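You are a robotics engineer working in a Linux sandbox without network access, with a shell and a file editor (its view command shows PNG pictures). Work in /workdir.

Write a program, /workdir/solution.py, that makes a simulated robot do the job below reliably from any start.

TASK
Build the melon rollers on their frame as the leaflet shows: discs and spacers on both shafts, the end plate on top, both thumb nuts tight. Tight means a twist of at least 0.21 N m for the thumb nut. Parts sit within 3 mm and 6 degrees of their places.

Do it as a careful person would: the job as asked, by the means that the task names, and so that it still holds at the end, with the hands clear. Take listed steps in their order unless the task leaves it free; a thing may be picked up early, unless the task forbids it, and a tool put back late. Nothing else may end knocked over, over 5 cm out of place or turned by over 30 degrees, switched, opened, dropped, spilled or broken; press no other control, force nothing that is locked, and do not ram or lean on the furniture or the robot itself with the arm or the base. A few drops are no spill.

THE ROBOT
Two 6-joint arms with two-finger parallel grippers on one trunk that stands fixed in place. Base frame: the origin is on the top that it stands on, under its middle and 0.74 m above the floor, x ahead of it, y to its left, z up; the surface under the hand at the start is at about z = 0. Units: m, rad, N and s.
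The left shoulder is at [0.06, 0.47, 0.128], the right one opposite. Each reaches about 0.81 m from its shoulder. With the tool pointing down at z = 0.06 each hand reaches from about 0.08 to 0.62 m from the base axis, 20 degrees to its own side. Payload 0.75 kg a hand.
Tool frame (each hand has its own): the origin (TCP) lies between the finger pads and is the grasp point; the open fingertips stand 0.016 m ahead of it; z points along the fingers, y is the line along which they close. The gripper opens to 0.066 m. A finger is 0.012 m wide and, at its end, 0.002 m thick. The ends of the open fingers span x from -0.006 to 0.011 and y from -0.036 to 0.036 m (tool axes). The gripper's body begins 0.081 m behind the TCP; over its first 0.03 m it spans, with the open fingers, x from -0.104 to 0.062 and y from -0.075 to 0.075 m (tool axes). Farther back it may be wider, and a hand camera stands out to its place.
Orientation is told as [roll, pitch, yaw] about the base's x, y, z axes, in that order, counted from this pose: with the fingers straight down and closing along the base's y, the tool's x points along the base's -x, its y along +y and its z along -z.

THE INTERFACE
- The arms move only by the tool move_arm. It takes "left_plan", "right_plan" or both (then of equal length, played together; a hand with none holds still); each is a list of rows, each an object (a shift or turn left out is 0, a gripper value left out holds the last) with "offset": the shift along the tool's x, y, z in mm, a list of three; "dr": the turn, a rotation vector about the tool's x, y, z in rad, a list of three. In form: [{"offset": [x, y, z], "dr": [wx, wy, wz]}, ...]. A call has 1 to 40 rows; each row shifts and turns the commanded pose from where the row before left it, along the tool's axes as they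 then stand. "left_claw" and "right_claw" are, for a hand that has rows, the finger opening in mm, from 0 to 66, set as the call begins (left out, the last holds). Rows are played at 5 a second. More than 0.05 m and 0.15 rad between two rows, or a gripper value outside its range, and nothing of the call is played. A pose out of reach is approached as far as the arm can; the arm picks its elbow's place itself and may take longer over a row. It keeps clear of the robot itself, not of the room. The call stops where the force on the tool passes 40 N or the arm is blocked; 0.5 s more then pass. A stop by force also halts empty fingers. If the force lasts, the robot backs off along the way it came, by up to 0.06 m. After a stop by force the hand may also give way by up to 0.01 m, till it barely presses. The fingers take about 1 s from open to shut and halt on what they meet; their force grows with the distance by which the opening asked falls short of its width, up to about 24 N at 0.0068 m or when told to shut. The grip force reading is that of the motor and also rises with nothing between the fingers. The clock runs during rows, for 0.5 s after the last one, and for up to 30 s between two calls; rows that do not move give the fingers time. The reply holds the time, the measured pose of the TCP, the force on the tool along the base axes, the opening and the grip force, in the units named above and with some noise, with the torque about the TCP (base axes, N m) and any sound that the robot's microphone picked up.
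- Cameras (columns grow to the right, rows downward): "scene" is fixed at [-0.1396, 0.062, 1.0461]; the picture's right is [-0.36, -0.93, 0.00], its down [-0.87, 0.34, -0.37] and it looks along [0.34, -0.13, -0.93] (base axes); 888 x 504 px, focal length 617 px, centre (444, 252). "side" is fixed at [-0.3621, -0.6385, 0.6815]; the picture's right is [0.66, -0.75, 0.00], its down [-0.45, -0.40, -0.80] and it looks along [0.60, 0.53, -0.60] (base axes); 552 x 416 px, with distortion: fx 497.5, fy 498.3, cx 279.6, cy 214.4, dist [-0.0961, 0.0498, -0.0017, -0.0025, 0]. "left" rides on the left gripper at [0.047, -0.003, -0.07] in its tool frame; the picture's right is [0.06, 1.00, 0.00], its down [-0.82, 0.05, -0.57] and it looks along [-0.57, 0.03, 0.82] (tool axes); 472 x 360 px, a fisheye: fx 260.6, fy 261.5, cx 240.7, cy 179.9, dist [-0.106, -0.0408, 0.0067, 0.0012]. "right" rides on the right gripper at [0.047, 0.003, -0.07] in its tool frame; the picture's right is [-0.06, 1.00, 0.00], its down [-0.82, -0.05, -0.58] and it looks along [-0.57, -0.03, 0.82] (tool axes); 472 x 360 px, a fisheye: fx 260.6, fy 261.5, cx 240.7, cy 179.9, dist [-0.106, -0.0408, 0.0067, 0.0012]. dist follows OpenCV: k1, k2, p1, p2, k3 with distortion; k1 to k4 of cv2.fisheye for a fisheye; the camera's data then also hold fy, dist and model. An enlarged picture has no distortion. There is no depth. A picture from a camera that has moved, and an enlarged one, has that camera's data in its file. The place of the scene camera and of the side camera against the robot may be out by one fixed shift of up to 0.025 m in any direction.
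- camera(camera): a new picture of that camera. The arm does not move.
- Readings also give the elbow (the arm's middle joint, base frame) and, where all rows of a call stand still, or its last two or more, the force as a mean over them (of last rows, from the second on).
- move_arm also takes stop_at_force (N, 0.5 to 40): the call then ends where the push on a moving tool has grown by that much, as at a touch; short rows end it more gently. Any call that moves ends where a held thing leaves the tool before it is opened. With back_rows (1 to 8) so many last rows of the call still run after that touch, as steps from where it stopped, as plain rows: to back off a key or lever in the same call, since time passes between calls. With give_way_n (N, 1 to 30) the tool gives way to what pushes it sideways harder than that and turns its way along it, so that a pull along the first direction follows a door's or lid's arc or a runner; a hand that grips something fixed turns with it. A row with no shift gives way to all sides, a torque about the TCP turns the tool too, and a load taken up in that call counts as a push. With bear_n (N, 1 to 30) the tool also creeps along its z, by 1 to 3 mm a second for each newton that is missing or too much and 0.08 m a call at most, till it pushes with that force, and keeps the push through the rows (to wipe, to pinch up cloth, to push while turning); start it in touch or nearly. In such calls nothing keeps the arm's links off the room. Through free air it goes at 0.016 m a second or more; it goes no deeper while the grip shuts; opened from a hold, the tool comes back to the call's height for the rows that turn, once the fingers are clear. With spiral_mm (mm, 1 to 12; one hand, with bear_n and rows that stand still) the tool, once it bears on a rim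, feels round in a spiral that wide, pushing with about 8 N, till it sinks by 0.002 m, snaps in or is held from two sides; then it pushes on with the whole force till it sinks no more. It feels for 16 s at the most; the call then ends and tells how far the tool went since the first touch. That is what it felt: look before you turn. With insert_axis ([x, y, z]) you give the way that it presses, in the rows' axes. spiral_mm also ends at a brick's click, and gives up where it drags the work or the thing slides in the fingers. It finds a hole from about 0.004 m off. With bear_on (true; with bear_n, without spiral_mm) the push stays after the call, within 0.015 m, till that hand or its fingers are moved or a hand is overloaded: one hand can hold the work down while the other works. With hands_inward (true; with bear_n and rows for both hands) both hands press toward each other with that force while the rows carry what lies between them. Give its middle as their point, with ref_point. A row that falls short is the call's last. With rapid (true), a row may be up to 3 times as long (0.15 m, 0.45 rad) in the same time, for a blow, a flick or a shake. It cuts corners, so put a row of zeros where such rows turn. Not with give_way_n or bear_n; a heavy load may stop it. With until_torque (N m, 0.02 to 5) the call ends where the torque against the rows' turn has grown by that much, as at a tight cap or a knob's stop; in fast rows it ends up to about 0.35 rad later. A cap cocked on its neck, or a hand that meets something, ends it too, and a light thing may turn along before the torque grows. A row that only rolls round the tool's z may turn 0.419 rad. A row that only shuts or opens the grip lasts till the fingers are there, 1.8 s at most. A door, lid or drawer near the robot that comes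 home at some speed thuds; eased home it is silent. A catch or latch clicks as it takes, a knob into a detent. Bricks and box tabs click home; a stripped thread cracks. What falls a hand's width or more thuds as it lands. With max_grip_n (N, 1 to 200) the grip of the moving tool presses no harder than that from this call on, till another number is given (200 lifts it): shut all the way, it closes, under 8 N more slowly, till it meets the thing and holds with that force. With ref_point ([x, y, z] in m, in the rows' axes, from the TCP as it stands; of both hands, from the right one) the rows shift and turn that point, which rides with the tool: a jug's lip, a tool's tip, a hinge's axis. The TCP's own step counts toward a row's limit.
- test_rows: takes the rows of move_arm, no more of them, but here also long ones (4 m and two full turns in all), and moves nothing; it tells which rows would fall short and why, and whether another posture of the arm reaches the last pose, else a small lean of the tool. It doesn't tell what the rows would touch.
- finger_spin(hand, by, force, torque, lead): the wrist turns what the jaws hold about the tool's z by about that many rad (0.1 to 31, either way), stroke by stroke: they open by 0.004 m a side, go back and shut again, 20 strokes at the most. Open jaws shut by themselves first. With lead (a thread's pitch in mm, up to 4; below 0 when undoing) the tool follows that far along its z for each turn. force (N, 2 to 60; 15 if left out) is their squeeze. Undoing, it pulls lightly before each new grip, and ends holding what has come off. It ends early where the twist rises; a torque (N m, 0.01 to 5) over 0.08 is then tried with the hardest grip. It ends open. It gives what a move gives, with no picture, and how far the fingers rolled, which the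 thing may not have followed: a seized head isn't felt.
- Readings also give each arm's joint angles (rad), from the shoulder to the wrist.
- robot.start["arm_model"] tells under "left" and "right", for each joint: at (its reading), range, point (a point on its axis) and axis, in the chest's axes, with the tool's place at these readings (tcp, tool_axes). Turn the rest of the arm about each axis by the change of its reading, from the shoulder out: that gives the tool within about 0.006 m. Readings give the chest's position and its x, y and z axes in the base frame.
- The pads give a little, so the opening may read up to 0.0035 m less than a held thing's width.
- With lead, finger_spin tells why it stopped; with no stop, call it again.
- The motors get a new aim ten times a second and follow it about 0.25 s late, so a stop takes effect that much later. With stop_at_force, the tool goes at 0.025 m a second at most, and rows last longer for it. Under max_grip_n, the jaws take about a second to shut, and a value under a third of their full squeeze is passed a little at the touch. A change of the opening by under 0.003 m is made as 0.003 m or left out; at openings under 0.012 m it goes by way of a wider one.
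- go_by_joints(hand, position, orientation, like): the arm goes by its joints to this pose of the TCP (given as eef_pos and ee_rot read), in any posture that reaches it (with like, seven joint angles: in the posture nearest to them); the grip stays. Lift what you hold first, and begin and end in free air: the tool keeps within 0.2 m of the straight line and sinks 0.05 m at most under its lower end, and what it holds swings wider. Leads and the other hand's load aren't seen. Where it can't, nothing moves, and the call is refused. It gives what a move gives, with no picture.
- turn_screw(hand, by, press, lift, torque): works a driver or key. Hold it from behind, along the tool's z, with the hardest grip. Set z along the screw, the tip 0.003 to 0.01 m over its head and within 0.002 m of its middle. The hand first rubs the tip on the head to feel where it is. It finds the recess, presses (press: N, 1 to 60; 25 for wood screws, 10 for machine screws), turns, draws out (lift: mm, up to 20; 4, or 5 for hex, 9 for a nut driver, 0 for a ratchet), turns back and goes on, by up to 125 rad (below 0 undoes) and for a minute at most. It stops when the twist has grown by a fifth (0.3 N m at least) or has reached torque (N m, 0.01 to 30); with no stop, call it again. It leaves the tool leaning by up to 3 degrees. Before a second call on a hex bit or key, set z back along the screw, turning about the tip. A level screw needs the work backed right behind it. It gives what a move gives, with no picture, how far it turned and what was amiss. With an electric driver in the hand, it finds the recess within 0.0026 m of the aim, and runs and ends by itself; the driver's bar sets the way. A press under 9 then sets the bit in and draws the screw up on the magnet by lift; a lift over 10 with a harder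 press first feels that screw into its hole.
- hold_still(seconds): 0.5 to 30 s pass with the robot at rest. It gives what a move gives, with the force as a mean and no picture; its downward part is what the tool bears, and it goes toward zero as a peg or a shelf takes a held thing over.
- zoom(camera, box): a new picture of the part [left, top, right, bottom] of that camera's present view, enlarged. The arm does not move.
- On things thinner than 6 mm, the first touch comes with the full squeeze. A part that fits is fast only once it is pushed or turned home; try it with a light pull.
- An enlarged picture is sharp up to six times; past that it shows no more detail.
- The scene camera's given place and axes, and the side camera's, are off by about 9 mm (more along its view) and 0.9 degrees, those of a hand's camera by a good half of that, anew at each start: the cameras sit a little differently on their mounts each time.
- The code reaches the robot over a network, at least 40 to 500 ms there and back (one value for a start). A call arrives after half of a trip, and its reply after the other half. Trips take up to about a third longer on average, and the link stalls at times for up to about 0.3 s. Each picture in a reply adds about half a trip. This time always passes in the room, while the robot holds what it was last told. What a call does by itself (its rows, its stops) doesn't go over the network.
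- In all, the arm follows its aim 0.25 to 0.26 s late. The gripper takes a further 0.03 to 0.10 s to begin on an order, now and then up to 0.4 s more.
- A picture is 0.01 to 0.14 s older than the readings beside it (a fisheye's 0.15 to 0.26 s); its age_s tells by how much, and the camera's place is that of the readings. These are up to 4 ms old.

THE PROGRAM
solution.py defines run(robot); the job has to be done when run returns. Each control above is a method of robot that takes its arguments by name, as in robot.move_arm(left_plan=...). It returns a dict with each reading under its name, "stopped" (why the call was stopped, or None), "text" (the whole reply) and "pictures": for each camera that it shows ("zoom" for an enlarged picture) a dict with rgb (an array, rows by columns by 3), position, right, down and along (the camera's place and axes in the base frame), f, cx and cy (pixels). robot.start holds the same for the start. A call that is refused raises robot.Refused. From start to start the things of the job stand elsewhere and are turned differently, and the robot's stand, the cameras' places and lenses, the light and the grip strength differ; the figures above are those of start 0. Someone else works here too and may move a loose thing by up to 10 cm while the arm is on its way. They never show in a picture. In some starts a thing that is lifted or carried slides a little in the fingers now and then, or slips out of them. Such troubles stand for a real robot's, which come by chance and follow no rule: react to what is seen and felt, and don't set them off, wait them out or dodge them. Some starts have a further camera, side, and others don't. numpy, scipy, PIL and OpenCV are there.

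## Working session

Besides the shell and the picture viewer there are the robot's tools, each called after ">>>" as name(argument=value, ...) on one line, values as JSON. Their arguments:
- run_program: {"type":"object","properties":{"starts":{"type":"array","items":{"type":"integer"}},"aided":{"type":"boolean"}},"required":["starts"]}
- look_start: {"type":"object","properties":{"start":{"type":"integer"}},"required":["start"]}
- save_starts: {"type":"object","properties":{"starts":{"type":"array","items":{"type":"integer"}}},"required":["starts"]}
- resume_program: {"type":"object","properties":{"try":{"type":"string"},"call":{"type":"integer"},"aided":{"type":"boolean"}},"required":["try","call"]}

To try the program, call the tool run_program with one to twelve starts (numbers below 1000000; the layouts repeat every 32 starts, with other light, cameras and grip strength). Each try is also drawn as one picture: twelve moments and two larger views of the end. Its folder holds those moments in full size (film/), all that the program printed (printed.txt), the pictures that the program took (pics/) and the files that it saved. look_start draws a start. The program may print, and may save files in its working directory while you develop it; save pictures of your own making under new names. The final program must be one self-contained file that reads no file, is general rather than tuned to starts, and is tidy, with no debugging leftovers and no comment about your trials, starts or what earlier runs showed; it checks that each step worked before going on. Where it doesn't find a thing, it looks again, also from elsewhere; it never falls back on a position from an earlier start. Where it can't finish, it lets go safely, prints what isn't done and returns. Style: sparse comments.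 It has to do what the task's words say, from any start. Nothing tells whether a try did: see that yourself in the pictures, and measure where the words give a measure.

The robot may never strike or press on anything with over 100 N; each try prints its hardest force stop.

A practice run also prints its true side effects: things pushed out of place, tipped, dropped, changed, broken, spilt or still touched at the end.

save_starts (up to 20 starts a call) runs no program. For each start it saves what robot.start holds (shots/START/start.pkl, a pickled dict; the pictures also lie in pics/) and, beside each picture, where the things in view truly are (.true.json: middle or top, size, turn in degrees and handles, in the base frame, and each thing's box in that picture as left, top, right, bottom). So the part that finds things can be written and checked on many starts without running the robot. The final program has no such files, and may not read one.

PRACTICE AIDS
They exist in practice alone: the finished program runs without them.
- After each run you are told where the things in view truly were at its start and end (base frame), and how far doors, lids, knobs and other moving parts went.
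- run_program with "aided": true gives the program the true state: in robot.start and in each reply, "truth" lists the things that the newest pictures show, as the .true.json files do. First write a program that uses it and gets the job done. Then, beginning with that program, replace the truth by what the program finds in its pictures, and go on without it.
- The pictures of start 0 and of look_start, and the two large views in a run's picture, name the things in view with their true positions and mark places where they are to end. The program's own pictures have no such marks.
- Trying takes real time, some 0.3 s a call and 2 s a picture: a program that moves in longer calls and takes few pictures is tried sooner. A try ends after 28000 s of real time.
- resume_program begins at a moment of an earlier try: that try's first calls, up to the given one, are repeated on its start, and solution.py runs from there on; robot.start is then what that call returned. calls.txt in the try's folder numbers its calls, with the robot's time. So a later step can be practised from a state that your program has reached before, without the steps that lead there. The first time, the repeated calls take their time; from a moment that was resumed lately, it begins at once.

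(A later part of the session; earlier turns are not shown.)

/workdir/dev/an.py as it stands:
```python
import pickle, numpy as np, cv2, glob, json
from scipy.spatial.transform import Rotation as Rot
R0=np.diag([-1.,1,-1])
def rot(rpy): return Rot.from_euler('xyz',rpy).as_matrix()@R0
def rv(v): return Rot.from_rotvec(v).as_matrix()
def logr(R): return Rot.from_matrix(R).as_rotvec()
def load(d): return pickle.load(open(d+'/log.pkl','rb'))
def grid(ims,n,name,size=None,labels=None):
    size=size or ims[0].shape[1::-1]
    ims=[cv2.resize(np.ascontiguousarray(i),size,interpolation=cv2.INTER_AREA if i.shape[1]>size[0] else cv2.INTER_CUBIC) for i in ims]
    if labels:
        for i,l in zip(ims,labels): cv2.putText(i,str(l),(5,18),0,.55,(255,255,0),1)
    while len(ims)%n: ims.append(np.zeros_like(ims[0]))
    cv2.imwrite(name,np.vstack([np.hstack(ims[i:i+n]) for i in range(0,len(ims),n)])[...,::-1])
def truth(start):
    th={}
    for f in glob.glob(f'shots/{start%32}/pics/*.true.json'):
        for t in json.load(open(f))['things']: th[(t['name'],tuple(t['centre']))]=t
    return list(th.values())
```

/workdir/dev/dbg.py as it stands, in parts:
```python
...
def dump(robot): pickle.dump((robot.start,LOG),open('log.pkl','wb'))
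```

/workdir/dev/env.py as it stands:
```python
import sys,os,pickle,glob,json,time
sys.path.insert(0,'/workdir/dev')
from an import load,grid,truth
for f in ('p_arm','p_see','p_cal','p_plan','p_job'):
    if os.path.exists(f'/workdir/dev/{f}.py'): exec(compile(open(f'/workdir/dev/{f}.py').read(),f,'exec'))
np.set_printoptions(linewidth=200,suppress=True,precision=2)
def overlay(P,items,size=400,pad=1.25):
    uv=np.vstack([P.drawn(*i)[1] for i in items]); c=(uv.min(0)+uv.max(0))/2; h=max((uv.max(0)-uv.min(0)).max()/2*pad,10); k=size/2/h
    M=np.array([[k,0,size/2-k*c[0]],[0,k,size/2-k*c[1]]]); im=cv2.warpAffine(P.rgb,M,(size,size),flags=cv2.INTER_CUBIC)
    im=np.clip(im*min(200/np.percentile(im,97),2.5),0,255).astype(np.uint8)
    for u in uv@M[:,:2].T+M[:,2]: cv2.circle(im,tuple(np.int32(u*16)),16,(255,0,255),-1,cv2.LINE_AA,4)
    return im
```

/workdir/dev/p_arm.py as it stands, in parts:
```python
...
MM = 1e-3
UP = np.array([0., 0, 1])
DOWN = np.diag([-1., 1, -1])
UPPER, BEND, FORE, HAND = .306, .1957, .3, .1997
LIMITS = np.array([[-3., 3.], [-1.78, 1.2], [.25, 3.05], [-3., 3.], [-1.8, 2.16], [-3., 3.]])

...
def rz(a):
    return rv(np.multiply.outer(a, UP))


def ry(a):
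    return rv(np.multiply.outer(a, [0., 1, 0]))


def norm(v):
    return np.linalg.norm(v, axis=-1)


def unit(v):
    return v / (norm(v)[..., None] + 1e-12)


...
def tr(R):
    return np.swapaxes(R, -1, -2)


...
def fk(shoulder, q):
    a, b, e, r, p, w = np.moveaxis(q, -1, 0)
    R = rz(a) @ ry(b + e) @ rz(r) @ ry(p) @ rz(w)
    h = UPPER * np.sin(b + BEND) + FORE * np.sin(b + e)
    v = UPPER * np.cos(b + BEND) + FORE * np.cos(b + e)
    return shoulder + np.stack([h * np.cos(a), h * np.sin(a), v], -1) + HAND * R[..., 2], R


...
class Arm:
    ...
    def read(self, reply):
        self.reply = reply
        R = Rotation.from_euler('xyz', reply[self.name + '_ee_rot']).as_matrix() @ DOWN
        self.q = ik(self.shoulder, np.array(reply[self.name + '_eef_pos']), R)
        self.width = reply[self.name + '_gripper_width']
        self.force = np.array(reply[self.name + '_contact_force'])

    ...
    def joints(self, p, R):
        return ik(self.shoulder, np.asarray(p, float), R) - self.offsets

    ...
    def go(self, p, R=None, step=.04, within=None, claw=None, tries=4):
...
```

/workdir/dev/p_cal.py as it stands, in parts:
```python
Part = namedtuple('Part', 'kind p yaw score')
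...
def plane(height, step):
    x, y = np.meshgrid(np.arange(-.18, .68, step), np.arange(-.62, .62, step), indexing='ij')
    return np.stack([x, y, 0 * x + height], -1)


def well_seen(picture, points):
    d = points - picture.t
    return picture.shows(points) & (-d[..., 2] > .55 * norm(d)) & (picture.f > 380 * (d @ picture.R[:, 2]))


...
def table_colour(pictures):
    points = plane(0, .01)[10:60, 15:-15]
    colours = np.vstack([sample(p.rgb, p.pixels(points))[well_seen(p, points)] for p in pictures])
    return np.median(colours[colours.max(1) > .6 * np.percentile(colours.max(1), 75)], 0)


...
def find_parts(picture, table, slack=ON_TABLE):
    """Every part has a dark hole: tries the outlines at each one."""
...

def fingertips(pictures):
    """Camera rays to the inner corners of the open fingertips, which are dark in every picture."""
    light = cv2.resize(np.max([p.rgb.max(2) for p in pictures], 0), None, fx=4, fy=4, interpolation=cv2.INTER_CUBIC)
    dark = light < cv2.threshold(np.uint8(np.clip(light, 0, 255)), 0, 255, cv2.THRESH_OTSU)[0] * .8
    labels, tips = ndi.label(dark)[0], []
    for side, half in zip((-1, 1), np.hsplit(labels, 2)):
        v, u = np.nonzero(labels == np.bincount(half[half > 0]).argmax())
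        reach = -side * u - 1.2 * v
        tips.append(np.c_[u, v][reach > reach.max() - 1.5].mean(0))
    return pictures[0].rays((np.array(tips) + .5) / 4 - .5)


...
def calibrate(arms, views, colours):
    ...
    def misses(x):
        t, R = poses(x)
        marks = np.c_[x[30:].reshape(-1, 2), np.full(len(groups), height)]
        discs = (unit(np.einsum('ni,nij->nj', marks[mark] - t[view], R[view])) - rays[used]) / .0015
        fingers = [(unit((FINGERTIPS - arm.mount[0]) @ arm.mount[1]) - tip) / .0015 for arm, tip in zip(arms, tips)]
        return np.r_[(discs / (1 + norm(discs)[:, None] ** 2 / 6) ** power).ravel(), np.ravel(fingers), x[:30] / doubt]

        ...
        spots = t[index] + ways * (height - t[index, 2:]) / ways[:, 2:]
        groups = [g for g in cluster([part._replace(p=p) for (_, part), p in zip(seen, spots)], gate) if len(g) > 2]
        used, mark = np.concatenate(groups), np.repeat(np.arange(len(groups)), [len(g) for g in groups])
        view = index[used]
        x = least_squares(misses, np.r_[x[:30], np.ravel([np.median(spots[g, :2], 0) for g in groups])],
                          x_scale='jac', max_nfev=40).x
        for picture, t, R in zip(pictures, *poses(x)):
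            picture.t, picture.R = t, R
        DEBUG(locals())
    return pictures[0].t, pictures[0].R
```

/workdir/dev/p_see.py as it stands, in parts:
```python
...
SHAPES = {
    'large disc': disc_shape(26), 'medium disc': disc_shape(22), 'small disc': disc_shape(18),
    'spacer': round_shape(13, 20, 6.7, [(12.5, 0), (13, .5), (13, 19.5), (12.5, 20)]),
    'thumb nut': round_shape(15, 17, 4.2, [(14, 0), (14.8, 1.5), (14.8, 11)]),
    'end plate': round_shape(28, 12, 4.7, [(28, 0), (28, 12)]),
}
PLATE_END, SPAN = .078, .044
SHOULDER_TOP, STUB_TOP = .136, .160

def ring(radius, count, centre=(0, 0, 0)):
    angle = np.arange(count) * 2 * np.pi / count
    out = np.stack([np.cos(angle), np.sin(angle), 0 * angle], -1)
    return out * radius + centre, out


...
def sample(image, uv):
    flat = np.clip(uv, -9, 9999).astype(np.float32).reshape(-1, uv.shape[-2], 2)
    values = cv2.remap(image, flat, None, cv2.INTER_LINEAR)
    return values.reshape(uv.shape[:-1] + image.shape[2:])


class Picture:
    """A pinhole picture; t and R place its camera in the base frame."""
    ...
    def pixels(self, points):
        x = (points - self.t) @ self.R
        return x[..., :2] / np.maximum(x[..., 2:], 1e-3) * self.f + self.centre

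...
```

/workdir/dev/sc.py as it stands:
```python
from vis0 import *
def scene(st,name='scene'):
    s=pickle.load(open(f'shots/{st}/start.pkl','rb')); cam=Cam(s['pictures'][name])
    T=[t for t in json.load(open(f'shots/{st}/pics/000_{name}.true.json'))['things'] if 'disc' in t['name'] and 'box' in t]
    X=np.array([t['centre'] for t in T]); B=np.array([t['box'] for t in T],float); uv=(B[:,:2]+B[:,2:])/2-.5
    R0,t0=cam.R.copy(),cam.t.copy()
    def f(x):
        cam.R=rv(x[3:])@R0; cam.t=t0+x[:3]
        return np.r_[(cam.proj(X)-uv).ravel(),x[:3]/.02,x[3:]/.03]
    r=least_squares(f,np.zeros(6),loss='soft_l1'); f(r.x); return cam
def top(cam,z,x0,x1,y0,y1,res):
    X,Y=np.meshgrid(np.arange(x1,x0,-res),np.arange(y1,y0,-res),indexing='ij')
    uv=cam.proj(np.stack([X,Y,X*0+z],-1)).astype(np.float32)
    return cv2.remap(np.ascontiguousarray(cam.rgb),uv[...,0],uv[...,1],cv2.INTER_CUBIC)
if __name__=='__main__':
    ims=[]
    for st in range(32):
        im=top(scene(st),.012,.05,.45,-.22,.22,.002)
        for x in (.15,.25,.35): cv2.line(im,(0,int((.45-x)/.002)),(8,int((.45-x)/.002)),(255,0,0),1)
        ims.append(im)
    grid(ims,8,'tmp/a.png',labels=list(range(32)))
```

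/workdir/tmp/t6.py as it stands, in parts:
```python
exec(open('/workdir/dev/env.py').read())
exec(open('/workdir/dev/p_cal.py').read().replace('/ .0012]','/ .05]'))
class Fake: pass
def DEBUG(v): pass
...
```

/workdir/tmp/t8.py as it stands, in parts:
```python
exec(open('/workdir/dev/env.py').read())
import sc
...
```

View /workdir/tmp/a.png

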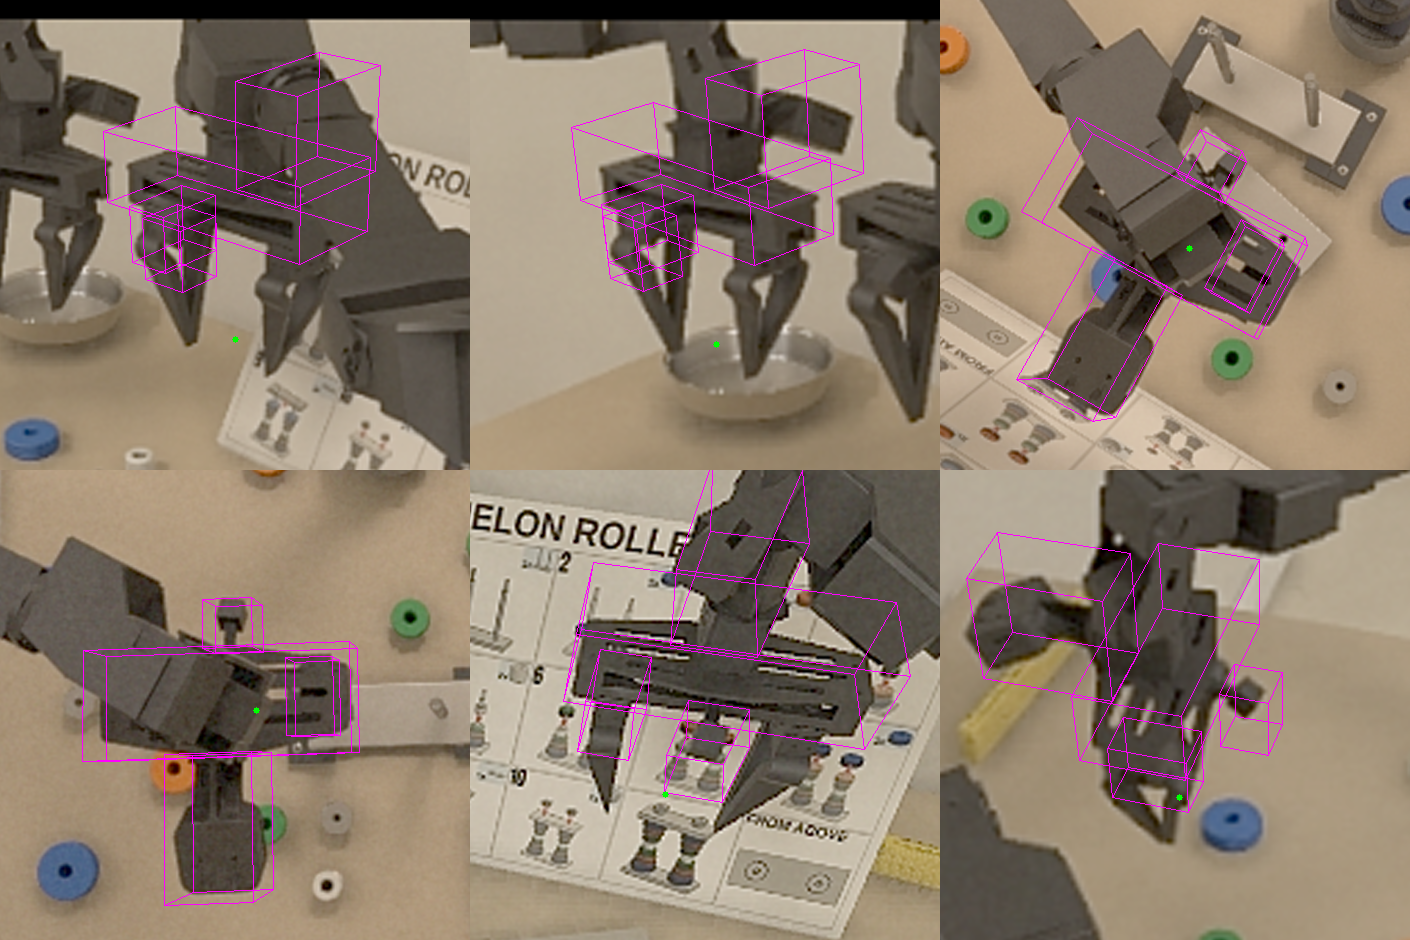

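```bash
cd /workdir; python3 - <<'EOF'
s=open('dev/p_cal.py').read()
s=s.replace("        DEBUG(locals())\n","        note('cal', len(used), len(groups), np.degrees(x[6:12]).round(1), np.degrees(x[18:24]).round(1), np.median(norm(misses(x)[:3 * len(used)].reshape(-1, 3))).round(2)) if gate < .01 else 0  # DEV\n")
s=s.replace("def fingertips(",'''def find_frame(pictures, tables):
    """Middle and heading of the frame, from its black brackets in a top view made of all pictures."""
    step = 2 * MM
    points = plane(BASE_TOP, step)
    layers = np.ma.array([np.log(sample(p.rgb, p.pixels(points)).max(2) / table.max() + .05)
                          for p, table in zip(pictures, tables)], mask=[~well_seen(p, points) for p in pictures])
    light = np.minimum(np.ma.median(layers, 0).filled(0), 0).astype(np.float32)
    offsets = np.stack(np.mgrid[-62:63, -62:63, :1], -1)[:, :, 0] * step

    def best(yaw):
        along, across = np.moveaxis(abs(offsets @ rz(yaw))[..., :2], -1, 0)
        black = (along < JIG[0]) & (across < JIG[1]) & (along > .056) & ((along > PLATE_END) | (across > .028))
        near = (along < JIG[0] + .012) & (across < JIG[1] + .012) & ~black
        score = cv2.filter2D(light, -1, (near / near.sum() - black / black.sum()).astype(np.float32))
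        return score.max(), points.reshape(-1, 3)[score.argmax()], yaw

    yaw = max(map(best, np.radians(np.arange(0, 180, 5))), key=lambda b: b[0])[2]
    score, centre, yaw = max(map(best, yaw + np.radians(np.arange(-3, 4))), key=lambda b: b[0])
    note('frame', score, centre, np.degrees(yaw))  # DEV
    return (centre, yaw) if score > .4 else None


def fingertips(''')
open('dev/p_cal.py','w').write(s)
s=open('dev/p_see.py').read()
s=s.replace("SHOULDER_TOP, STUB_TOP = .136, .160","BASE_TOP, SHOULDER_TOP, STUB_TOP = .012, .136, .160\nJIG = (.0995, .042)")
open('dev/p_see.py','w').write(s)
s=open('dev/env.py').read()
s=s.replace("for f in (","def note(*a): print(*a)\nfor f in (")
open('dev/env.py','w').write(s)
EOF
cat > dev/p_plan.py <<'EOF'


Grasp = namedtuple('Grasp', 'cost arm p R lean')
TRAVEL = .192
LEANS = np.radians([0, 10, -10, 18, -18, 25, -25, 31, -31, 36])
YAWS = np.radians(np.arange(0, 360, 10))


def opening(kind):
    return min(2 * SHAPES[kind].radius + .015, .066)


def slab(xs, ys, zs):
    axes = [np.linspace(*span, int(np.ptp(span) / 16) + 2) for span in (xs, ys)]
    return np.stack(np.meshgrid(*axes, zs), -1).reshape(-1, 3) * MM


BODY = np.vstack([slab((-30, 30), (-76, 76), [-81]), slab((-108, -40), (-23, 23), [-84, -125]),
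                  slab((40, 62), (-11, 11), [-64]), slab((-30, 30), (-30, 30), [-160])])
FINGER = np.vstack([slab((-6, 10), (0, 3), [16]), slab((-10, 13), (0, 8), [0]),
                    slab((-17, 19), (0, 16), [-20]), slab((-26, 28), (0, 25), [-45])])


def gripper(width, held=None):
    finger = FINGER + [0, width / 2, 0]
    plate = [slab((-78, 78), (-28, 28), [19])] if held == 'end plate' else []
    return np.vstack([BODY, finger, finger * [1, -1, 1]] + plate)


def grasp_point(top, R):
    """The TCP that sets the pads round the part's axis, with the fingertips just off the table."""
    lowest = (FINGER[FINGER[:, 2] > .01] @ R[..., 2, :, None])[..., 0].min(-1)
    return (top - .009 * R[..., 2]) * [1, 1, 0] + np.multiply.outer(.0033 - lowest, UP)


def at_height(p, z):
    return p * [1, 1, 0] + z * UP


def reachable(arm, p, R):
    q = arm.joints(p, R)
    return ((q > LIMITS[:, 0]) & (q < LIMITS[:, 1])).all(-1)


def footprint(part):
    """An upright prism: middle, heading, half length, half width, corner radius, top."""
    shape = SHAPES[part.kind]
    sizes = (PLATE_END, shape.radius, 0) if part.kind == 'end plate' else (0, 0, shape.radius)
    return (*part.p[:2], part.yaw, *sizes, shape.height)


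def gap_to(points, prisms):
    """Smallest distance from each set of points to the prisms."""
    x, y, yaw, length, width, radius, top = np.array(prisms, np.float32).T[..., None]
    points = points.astype(np.float32)[..., None, :, :]
    dx, dy, c, s = points[..., 0] - x, points[..., 1] - y, np.cos(yaw), np.sin(yaw)
    side = np.hypot(np.maximum(abs(dx * c + dy * s) - length, 0), np.maximum(abs(dy * c - dx * s) - width, 0))
    return np.maximum(side - radius, points[..., 2] - top).min((-1, -2))


class Table:
    """What stands where, and where the hands can go."""

    def __init__(self, arms):
        self.arms, self.parts, self.refused = arms, [], []
        self.robot = [(0, 0, 0, 0, 0, .03, 9), (0, 0, 0, 0, 0, .052, .07)]
        for x, y, _ in (arm.shoulder for arm in arms):
            self.robot += [(x, y, 0, 0, 0, .106, .015), (x, y, 0, 0, 0, .068, .18), (x - .1, y, 0, .1, .05, 0, .08)]
        self.centre = None

    def set_frame(self, centre, yaw):
        self.centre, self.yaw = centre, yaw
        self.stubs = [at_height(centre + rz(yaw)[:, 0] * side * SPAN, STUB_TOP) for side in (-1, 1)]
        self.stacks, self.plate_on = [BASE_TOP] * 2, False

    def prisms(self, near, skip=None, finished=False):
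        prisms = [footprint(part) for part in self.parts if part is not skip and norm(part.p - near) < .25]
        if self.centre is not None:
            prisms.append((*self.centre[:2], self.yaw, *JIG, 0, .014))
            for stub, stack in zip(self.stubs, self.stacks):
                prisms.append((*stub[:2], 0, 0, 0, .007, STUB_TOP))
                prisms.append((*stub[:2], 0, 0, 0, .026, SHOULDER_TOP if finished else stack))
            if self.plate_on or (finished and skip.kind == 'thumb nut'):
                prisms.append((*self.centre[:2], self.yaw, PLATE_END, .028, 0, .166))
        return prisms + self.robot

    def grasps(self, arm, part, leans=LEANS, skip=None, finished=False):
        """The ways to take a part (or to set it down there), cheapest first."""
        yaws = part.yaw + (np.array([0, np.pi]) if part.kind == 'end plate' else YAWS)
        yaw, lean = (a.ravel() for a in np.meshgrid(yaws, leans))
        R = rz(yaw) @ ry(-lean) @ DOWN
        p = grasp_point(part.p, R)
        fine = reachable(arm, p, R) & reachable(arm, at_height(p, TRAVEL), R)
        for other, p_bad, R_bad in self.refused:
            fine &= (other is not arm) | (norm(p - p_bad) > .02) | (norm(norm(R - R_bad)) > .4)
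        if not fine.any():
            return []
        p, R, lean = p[fine], R[fine], lean[fine]
        points = p[:, None] + gripper(opening(part.kind)) @ tr(R)
        gap = gap_to(points, self.prisms(part.p, skip or part, finished))
        gap = np.minimum(gap, points[:, :len(BODY), 2].min(1) - .012)
        if part.p[0] > self.centre[0] + .17:
            # The leaflet may slope up from just behind a far part.
            foot = part.p[0] + SHAPES[part.kind].radius + .02 + (part.kind == 'end plate') * .055 * abs(np.cos(part.yaw))
            gap = np.minimum(gap, (foot + .8 * points[..., 2] - points[..., 0]).min(1))
        q = arm.joints(at_height(p, TRAVEL), R)
        cost = (np.maximum(.016 - gap, 0) / .005) ** 2 + abs(lean) + .15 * abs(q[:, 5]) + .5 * abs(q[:, 3]) \
            + 2 * np.maximum(.8 - q[:, 2], 0)
        return [Grasp(cost[i], arm, p[i], R[i], lean[i]) for i in np.argsort(cost) if gap[i] > .003]

    def free_spots(self, part, near):
        """Places round the frame where the part would lie clear of everything else."""
        spots = plane(part.p[2], .02).reshape(-1, 3)
        spots = spots[(spots[:, 0] > -.03) & (spots[:, 0] < self.centre[0] + .16) & (abs(spots[:, 1]) < .34)]
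        spots = spots[np.argsort(norm(spots - near))]
        prisms = self.prisms(near, part) + [footprint(other) for other in self.parts if other is not part]
        for yaw in np.radians([90, 60, 120]) if part.kind == 'end plate' else [0]:
            rim = slab((-78, 78), (-28, 28), [0]) @ rz(yaw).T if part.kind == 'end plate' else \
                ring(SHAPES[part.kind].radius, 12)[0]
            for spot in spots[gap_to(at_height(spots, 0)[:, None] + rim, prisms) > .018]:
                yield part._replace(p=spot, yaw=yaw)

    def relay(self, part, taker):
        """A grasp and a release that bring the part to where the taker can grip it upright."""
        picks = {}
        for arm in self.arms:
            for grasp in self.grasps(arm, part)[::-1]:
                picks[arm, grasp.lean] = grasp
        best, tried = (np.inf, None), 0
        for spot in self.free_spots(part, self.centre) if picks else []:
            takes = self.grasps(taker, spot, [0], part, True)
            if not takes or norm(spot.p - part.p) < .02:
                continue
            for (arm, lean), pick in picks.items():
                if pick.cost + takes[0].cost < best[0]:
                    for put in self.grasps(arm, spot, [lean], part)[:1]:
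                        best = min(best, (pick.cost + takes[0].cost + put.cost, (pick, put, spot)), key=lambda b: b[0])
            tried += best[1] is not None
            if tried > 40:
                break
        return best

    def route(self, arm, goal, held):
        """Joint waypoints to the goal, drawn in toward the shoulder as far as the robot's post asks."""
        points, routes = gripper(arm.width, held), []
        for pull in np.arange(0, .3, .04):
            ends = []
            for q in (arm.q, goal):
                p, R = fk(arm.shoulder, q + arm.offsets)
                out = (p - arm.shoulder) * [1, 1, 0]
                ends.append(arm.joints(p - unit(out) * np.clip(norm(out) - .24, 0, pull), R))
            stops = [arm.q] + ends * int(pull > 0) + [goal]
            p, R = fk(arm.shoulder, np.vstack([np.linspace(a, b, 25) for a, b in zip(stops, stops[1:])]) + arm.offsets)
            gaps = gap_to(p[:, None] + points @ tr(R), self.robot[:1])
            routes.append((min(gaps.min() - min(gaps[0], gaps[-1], .025), -.001), -pull, stops[1:]))
        return max(routes, key=lambda r: r[:2])[2]
EOF
python3 - <<'EOF'
s=open('/workdir/dev/p_arm.py').read()
s=s.replace("LIMITS = np.array([[-3., 3.], [-1.78, 1.2], [.25, 3.05], [-3., 3.], [-1.8, 2.16], [-3., 3.]])","LIMITS = np.array([[-2.9, 2.9], [-1.7, 1.15], [.5, 2.95], [-1.4, 1.4], [.4, 2.08], [-2.85, 2.85]])")
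open('/workdir/dev/p_arm.py','w').write(s)
EOF
cat > tmp/t9.py <<'EOF'
exec(open('/workdir/dev/env.py').read())
import sc
def note(*a): pass
O={}
for st in range(32):
    s=pickle.load(open(f'shots/{st}/start.pkl','rb')); V=[]
    for n in ('scene','side'):
        if n=='scene':
            c=sc.scene(st,n); P=Picture(s['pictures'][n]); P.t,P.R=c.t,c.R; V.append(P)
    P.f0=P.f; tc=table_colour(V); fr=find_frame(V,[tc])
    parts=[]
    for t in truth(st):
        k={'spacer sleeve':'spacer'}.get(t['name'],t['name']); parts.append(Part(k,np.r_[t['centre'][:2],SHAPES[k].height],np.radians(t['yaw'])*(k=='end plate'),3))
    nuts=sorted([p for p in find_parts(P,tc) if p.kind=='thumb nut' and min(norm(p.p-o.p) for o in parts)>.02],key=lambda p:-p.score)[:1]
    O[st]=(fr,parts+nuts); print(st,None if fr is None else (fr[0][:2].round(3).tolist(),round(np.degrees(fr[1]))),len(parts+nuts),end='; ')
pickle.dump({k:(f,[tuple(p) for p in P]) for k,(f,P) in O.items()},open('tmp/layouts.pkl','wb'))
EOF
python3 tmp/t9.py
```

```text
0 ([0.224, -0.05], 90) 17; 1 ([0.224, -0.05], 90) 17; 2 ([0.224, 0.1], 90) 17; 3 ([0.222, -0.05], 90) 17; 4 ([0.572, 0.618], 85) 16; 5 ([0.174, -0.002], 90) 17; 6 ([0.174, -0.05], 90) 17; 7 ([-0.172, 0.294], 0) 17; 8 ([0.282, 0.618], 89) 17; 9 ([0.224, 0.0], 90) 16; 10 ([0.224, 0.1], 90) 16; 11 ([-0.064, 0.364], 35) 17; 12 ([0.196, 0.546], 40) 17; 13 ([0.274, -0.1], 90) 17; 14 ([0.274, 0.05], 90) 17; 15 ([0.276, 0.0], 90) 17; 16 ([0.274, 0.0], 90) 17; 17 ([0.274, -0.098], 90) 17; 18 ([0.274, 0.0], 90) 17; 19 ([0.274, 0.0], 90) 17; 20 ([0.274, -0.002], 90) 17; 21 ([0.274, 0.05], 90) 16; 22 ([0.174, 0.05], 90) 17; 23 ([0.224, 0.05], 90) 17; 24 ([0.224, 0.0], 90) 17; 25 ([0.274, 0.0], 90) 16; 26 ([0.274, 0.0], 90) 17; 27 ([0.68, 0.618], 14) 16; 28 ([0.224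, -0.05], 90) 17; 29 ([0.274, 0.098], 90) 17; 30 ([0.274, 0.0], 90) 16; 31 ([0.224, -0.05], 90) 16; 
```

```bash
cd /workdir/dev; wc -l *.py; cat p_arm.py
```

```text
   19 an.py
   44 ba.py
   44 ba2.py
   12 dbg.py
   22 e1.py
   18 e2.py
   18 e3.py
   34 e4.py
   35 e5.py
   36 e6.py
   20 e7.py
   13 env.py
   33 fr.py
   29 fr2.py
   21 geo.py
   40 kin.py
   41 lib0.py
  196 p_arm.py
  169 p_cal.py
  156 p_plan.py
  126 p_see.py
    5 pz.py
   21 sc.py
    5 sh.py
   51 vis0.py
 1208 total
from collections import namedtuple
from itertools import combinations

import cv2
import numpy as np
from scipy import ndimage as ndi
from scipy.optimize import least_squares
from scipy.spatial.transform import Rotation

MM = 1e-3
UP = np.array([0., 0, 1])
DOWN = np.diag([-1., 1, -1])
UPPER, BEND, FORE, HAND = .306, .1957, .3, .1997
LIMITS = np.array([[-2.9, 2.9], [-1.7, 1.15], [.5, 2.95], [-1.4, 1.4], [.4, 2.08], [-2.85, 2.85]])


def rv(v):
    return Rotation.from_rotvec(v).as_matrix()


def logr(R):
    return Rotation.from_matrix(R).as_rotvec()


def rz(a):
    return rv(np.multiply.outer(a, UP))


def ry(a):
    return rv(np.multiply.outer(a, [0., 1, 0]))


def norm(v):
    return np.linalg.norm(v, axis=-1)


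def unit(v):
    return v / (norm(v)[..., None] + 1e-12)


def wrap(a, period=2 * np.pi):
    return (a + period / 2) % period - period / 2


def heading(v):
    return np.arctan2(v[..., 1], v[..., 0])


def tr(R):
    return np.swapaxes(R, -1, -2)


def camera_pose(data):
    u, _, v = np.linalg.svd(np.array([data['right'], data['down'], data['along']]).T)
    return np.array(data['position'], float), u @ v


def fk(shoulder, q):
    a, b, e, r, p, w = np.moveaxis(q, -1, 0)
    R = rz(a) @ ry(b + e) @ rz(r) @ ry(p) @ rz(w)
    h = UPPER * np.sin(b + BEND) + FORE * np.sin(b + e)
    v = UPPER * np.cos(b + BEND) + FORE * np.cos(b + e)
    return shoulder + np.stack([h * np.cos(a), h * np.sin(a), v], -1) + HAND * R[..., 2], R


def ik(shoulder, p, R):
    d = p - HAND * R[..., 2] - shoulder
    a = np.arctan2(d[..., 1], d[..., 0])
    bend = np.arccos(np.clip((norm(d) ** 2 - UPPER ** 2 - FORE ** 2) / (2 * UPPER * FORE), -1, 1))
    b = np.arctan2(norm(d[..., :2]), d[..., 2]) - np.arctan2(FORE * np.sin(bend), UPPER + FORE * np.cos(bend))
    W = tr(rz(a) @ ry(b + bend)) @ R
    return np.stack([a, b - BEND, bend + BEND, np.arctan2(W[..., 1, 2], W[..., 0, 2]),
                     np.arccos(np.clip(W[..., 2, 2], -1, 1)), np.arctan2(W[..., 2, 1], -W[..., 2, 0])], -1)


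def gravity(q):
    """Rough gravity torques (N m) on shoulder and elbow."""
    elbow = 3.7 * np.sin(q[..., 1] + q[..., 2]) + .5 * np.sin(q[..., 1] + q[..., 2] + q[..., 4])
    return elbow + 6 * np.sin(q[..., 1] + BEND), elbow


class Arm:
    """One arm. Poses are true ones: the readings corrected by the joint offsets found from pictures."""

    def __init__(self, robot, name):
        self.robot, self.name = robot, name
        start = robot.start
        self.shoulder = np.array(start['chest position']) + start['arm_model'][name]['point'][1]
        self.offsets = np.zeros(6)
        self.read(start)
        (p, R), (t, C) = self.pose, camera_pose(start['pictures'][name])
        self.mount = self.told_mount = (t - p) @ R, R.T @ C
        self.lag = np.zeros((6, 2))
        self.lag_cov = np.tile(np.diag([.005, .003]) ** 2, (6, 1, 1))
        self.cmd = fk(self.shoulder, self.q + self.lead(self.q, 0))

    def read(self, reply):
        self.reply = reply
        R = Rotation.from_euler('xyz', reply[self.name + '_ee_rot']).as_matrix() @ DOWN
        self.q = ik(self.shoulder, np.array(reply[self.name + '_eef_pos']), R)
        self.width = reply[self.name + '_gripper_width']
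        self.force = np.array(reply[self.name + '_contact_force'])

    @property
    def pose(self):
        return fk(self.shoulder, self.q + self.offsets)

    def joints_behind(self, picture):
        t, C = picture.told
        R = C @ self.told_mount[1].T
        return ik(self.shoulder, t - R @ self.told_mount[0], R)

    def camera(self, q):
        p, R = fk(self.shoulder, q + self.offsets)
        return p + R @ self.mount[0], R @ self.mount[1]

    def joints(self, p, R):
        return ik(self.shoulder, np.asarray(p, float), R) - self.offsets

    def lead(self, q, way):
        """How far the command must lead the joints to overcome sag and friction."""
        shoulder, elbow = gravity(q)
        sag, friction = np.zeros(q.shape), np.zeros(q.shape) + [.003, .007, .007, .002, .004, .004]
        sag[..., 1], sag[..., 2] = -.0028 * shoulder, -.001 * elbow
        friction[..., 1] += .0016 * abs(shoulder)
        return sag + self.lag[:, 0] + way * np.maximum(friction + self.lag[:, 1], 0)

    def learn(self, goal, way, travel):
        for j in range(6):
            P = self.lag_cov[j]
            P += np.diag([.001 ** 2 + (.004 * min(travel, 1)) ** 2, .0004 ** 2 + (.001 * min(travel, 1)) ** 2])
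            if abs(way[j]) > .5:
                H = np.array([1, way[j]])
                gain = P @ H / (H @ P @ H + .0012 ** 2)
                self.lag[j] += gain * np.clip(goal[j] - self.q[j], -.02, .02)
                P -= np.outer(gain, H @ P)
        self.lag[:, 1] = np.clip(self.lag[:, 1], -.005, .008)

    def play(self, poses, claw=None, **options):
        rows, (p0, R0) = [], self.cmd
        for p, R in poses:
            n = int(max(norm(p - p0) / .0495, norm(logr(R0.T @ R)) / .148)) + 1
            turn, shift = logr(R0.T @ R) / n, (p - p0) / n
            for _ in range(n):
                rows.append(({'offset': (R0.T @ shift / MM).tolist(), 'dr': turn.tolist()}, p0 + shift, R0 @ rv(turn)))
                p0, R0 = rows[-1][1:]
        for i in range(0, len(rows), 40):
            part = rows[i:i + 40]
            args = {self.name + '_plan': [r[0] for r in part], **options}
            if claw is not None:
                args[self.name + '_claw'] = float(np.clip(claw / MM, 0, 66))
            self.read(self.robot.move_arm(**args))
            self.cmd = part[-1][1:]
            if self.reply['stopped']:
                return False
        return True

    def follow(self, path, claw=None, rest=True, free=True, **options):
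        """Leads the joints along the path, with the friction fed forward."""
        path, start = np.array(path), self.q
        steps = np.diff(np.vstack([start, path]), axis=0)
        ways = np.clip(steps * len(path) ** .5 / .0015, -1, 1)
        aims = list(path + self.lead(path, ways))
        if rest:
            aims += [aims[-1], path[-1] + self.lead(path[-1], 0)]
        done = self.play([fk(self.shoulder, q) for q in aims], claw, **options)
        if done and free:
            self.learn(path[-1], ways[-1], abs(steps).sum(0).max())
        return done

    def line(self, p, R, step=.04, start=None):
        """Joint path that takes the TCP straight to the pose, turning the wrist the way its stops allow."""
        q0, q1 = self.q if start is None else start, self.joints(p, R)
        p0 = fk(self.shoulder, q0 + self.offsets)[0]
        n = int(max(norm(p - p0) / step, (abs(q1 - q0)[[0, 3, 5]].max() + .3 * abs(q1 - q0)[0]) / .13)) + 1
        s = np.arange(1, n + 1)[:, None] / n
        if n > 3:
            s = np.r_[[[.4 / n]], s[:-1], [[1 - .4 / n]], [[1]]]
        leans = [np.cross(-UP, fk(self.shoulder, q + self.offsets)[1][:, 2]) for q in (q0, q1)]
        leans = [unit(v) * np.arcsin(min(norm(v), 1)) for v in leans]
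        path = self.joints(p0 + s * (p - p0), rv(leans[0] + s * (leans[1] - leans[0])) @ DOWN)
        path[:, 5] = (q0[5] + s * (q1[5] - q0[5]))[:, 0]
        return path

    def go(self, p, R=None, step=.04, within=None, claw=None, tries=4):
        p, R = np.asarray(p, float), self.pose[1] if R is None else R
        done = self.follow(self.line(p, R, step), claw)
        for _ in range(tries if within else 0):
            miss = self.pose[0] - p
            if not done or norm(miss * [1, 1, .6]) < within:
                break
            done = self.follow([self.joints(p, R)])
        return done

    def grip(self, width, rows=1, **options):
        return self.play([self.cmd] * rows, width, **options)
```

```bash
cd /workdir/dev; cat p_see.py
```

```text
Shape = namedtuple('Shape', 'radius height hole profile')


def round_shape(radius, height, hole, profile):
    """Sizes in mm; the profile holds the (radius, depth) corners that can form the silhouette."""
    return Shape(radius * MM, height * MM, hole * MM, np.array(profile) * MM)


def disc_shape(r):
    return round_shape(r, 17, 6.6, [(r - 1.6, 0), (r - .15, 2.1), (r - .15, 14.7), (r - 1.6, 17)])


SHAPES = {
    'large disc': disc_shape(26), 'medium disc': disc_shape(22), 'small disc': disc_shape(18),
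    'spacer': round_shape(13, 20, 6.7, [(12.5, 0), (13, .5), (13, 19.5), (12.5, 20)]),
    'thumb nut': round_shape(15, 17, 4.2, [(14, 0), (14.8, 1.5), (14.8, 11)]),
    'end plate': round_shape(28, 12, 4.7, [(28, 0), (28, 12)]),
}
PLATE_END, SPAN = .078, .044
BASE_TOP, SHOULDER_TOP, STUB_TOP = .012, .136, .160
JIG = (.0995, .042)


def ring(radius, count, centre=(0, 0, 0)):
    angle = np.arange(count) * 2 * np.pi / count
    out = np.stack([np.cos(angle), np.sin(angle), 0 * angle], -1)
    return out * radius + centre, out


def outline(kind, eye, held):
    """Points and outward normals of the edges seen from the eye; the origin is the middle of the top."""
    if kind in ('stub', 'stub in plate'):
        foot = (.006, SHOULDER_TOP) if kind == 'stub' else (.0047, SHOULDER_TOP + .012)
        edges = [ring(.0031, 40), ring(.00395, 24, -.0011 * UP), ring(foot[0], 24, (foot[1] - STUB_TOP) * UP)]
    elif kind == 'end plate':
        shape = SHAPES[kind]
        edges = [ring(shape.hole, 20, (side * SPAN, 0, 0)) for side in (-1, 1)]
        for out in ring(1, 4)[1]:
            half, along = np.array([PLATE_END, shape.radius, 0]), np.cross(UP, out)
            points = half * (out + np.linspace(-.9, .9, 12 + 8 * round(abs(out[1])))[:, None] * along)
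            edges.append((points, points * 0 + out))
            if (eye - half * out) @ out > .2 * eye[2]:
                edges.append((points[::2] - shape.height * UP, points[::2] * 0 + out))
    else:
        shape = SHAPES[kind]
        rim, out = ring(shape.radius, 56)
        slope = ((eye - rim) * out).sum(1) / eye[2]
        corner = shape.profile[np.argmax(shape.profile[:, 0] + shape.profile[:, 1] * slope[:, None], 1)]
        free = abs(out[:, 1]) < (.88 if held else 2)
        near = free & (slope > .15)
        edges = [ring(shape.hole, 28), ((out * corner[:, :1] - UP * corner[:, 1:])[free], out[free]),
                 (out[near] * shape.profile[0, 0], out[near])]
    return [np.vstack(part) for part in zip(*edges)]


def sample(image, uv):
    flat = np.clip(uv, -9, 9999).astype(np.float32).reshape(-1, uv.shape[-2], 2)
    values = cv2.remap(image, flat, None, cv2.INTER_LINEAR)
    return values.reshape(uv.shape[:-1] + image.shape[2:])


class Picture:
    """A pinhole picture; t and R place its camera in the base frame."""

    def __init__(self, data, holding=False):
        self.holding = holding
        self.f, self.centre = data['f'], np.array([data['cx'], data['cy']]) - .5
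        self.t, self.R = self.told = camera_pose(data)
        self.rgb = cv2.GaussianBlur(data['rgb'].astype(np.float32), (0, 0), .7)
        gx, gy = (cv2.Sobel(self.rgb, -1, *d, scale=.125) for d in ((1, 0), (0, 1)))
        xx, xy, yy = (gx * gx).sum(2), (gx * gy).sum(2), (gy * gy).sum(2)
        self.noise = max(np.median(xx + yy), .1) ** .5
        self.edges = np.dstack([xx - yy, 2 * xy]) / (xx + yy + (2.5 * self.noise) ** 2)[..., None]

    def pixels(self, points):
        x = (points - self.t) @ self.R
        return x[..., :2] / np.maximum(x[..., 2:], 1e-3) * self.f + self.centre

    def rays(self, uv):
        xy = (uv - self.centre) / self.f
        return unit(np.concatenate([xy, np.ones_like(xy[..., :1])], -1))

    def shows(self, points, margin=2):
        uv = self.pixels(points)
        return ((uv > margin) & (uv < np.array(self.rgb.shape[1::-1]) - 1 - margin)).all(-1)

    def drawn(self, kind, p, R):
        """The outline at this pose: offsets from p, pixels, and normals in the picture."""
        points, out = outline(kind, (self.t - p) @ R, self.holding)
        points = points @ R.T
        uv = self.pixels(p + points)
        along = unit(self.pixels(p + points + np.cross(UP, out) @ R.T * 1e-4) - uv)
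        return points, uv, along[:, ::-1] * [1, -1]

    def match(self, kind, p, R, shifts=np.zeros((1, 3))):
        """How well (0 to 1) the picture's edges run along the outline, for each shift."""
        points, _, n = self.drawn(kind, p, R)
        seen = sample(self.edges, self.pixels(p + shifts[:, None] + points))
        return (seen * np.c_[n[:, 0] ** 2 - n[:, 1] ** 2, 2 * n[:, 0] * n[:, 1]]).sum(2).mean(1)

    def fit(self, kind, p, R, slack, reach=2 * MM):
        """Draws the outline onto the nearest edges. The slack is the doubt in the six degrees of freedom."""
        moved, slack = np.zeros(6), np.array(slack)
        scale = self.f / ((p - self.t) @ self.R[:, 2])
        for width in np.maximum(reach * scale * np.array([1, .6, .35, .2, .1, .1]), 1.2):
            points, uv, n = self.drawn(kind, p, R)
            steps = np.arange(-int(4 * width) - 1, int(4 * width) + 2) / 2
            across = uv[:, None] + n[:, None] * steps[:, None]
            rise = norm(sample(self.rgb, across + .7 * n[:, None]) - sample(self.rgb, across - .7 * n[:, None]))
            peak = (rise[:, 1:-1] >= rise[:, :-2]) & (rise[:, 1:-1] > rise[:, 2:])
            merit = peak * (rise ** .7 * np.exp(-.5 * (steps / width) ** 2))[:, 1:-1]
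            k, i = merit.argmax(1), np.arange(len(uv))
            a, b, c = rise[i, k], rise[i, k + 1], rise[i, k + 2]
            miss = steps[k + 1] + .25 * np.clip((a - c) / np.minimum(a - 2 * b + c, -1e-6), -1, 1)
            worth = peak[i, k] * self.shows(p + points) * b ** 2 / (b ** 2 + (5 * self.noise) ** 2)
            x = (p + points - self.t) @ self.R
            pull = np.c_[n, -(n * x[:, :2]).sum(1) / x[:, 2]] @ self.R.T * self.f / x[:, 2:]
            J, step = np.c_[pull, np.cross(points, pull)], np.zeros(6)
            for spread in (width, .6 * width, .4 * width):
                weight = worth / (1 + ((miss - J @ step) / spread) ** 2) / 2
                step = np.linalg.solve(J.T * weight @ J + np.diag(slack ** -2), J.T * weight @ miss - moved / slack ** 2)
            p, R, moved = p + step[:3], rv(step[3:]) @ R, moved + step
        aligned = (sample(self.edges, uv) * np.c_[n[:, 0] ** 2 - n[:, 1] ** 2, 2 * n[:, 0] * n[:, 1]]).sum(1)
        return p, R, np.mean(np.maximum(aligned, 0) / (1 + (miss / max(1.2, .4 * MM * scale)) ** 4) * (worth > 0))
```

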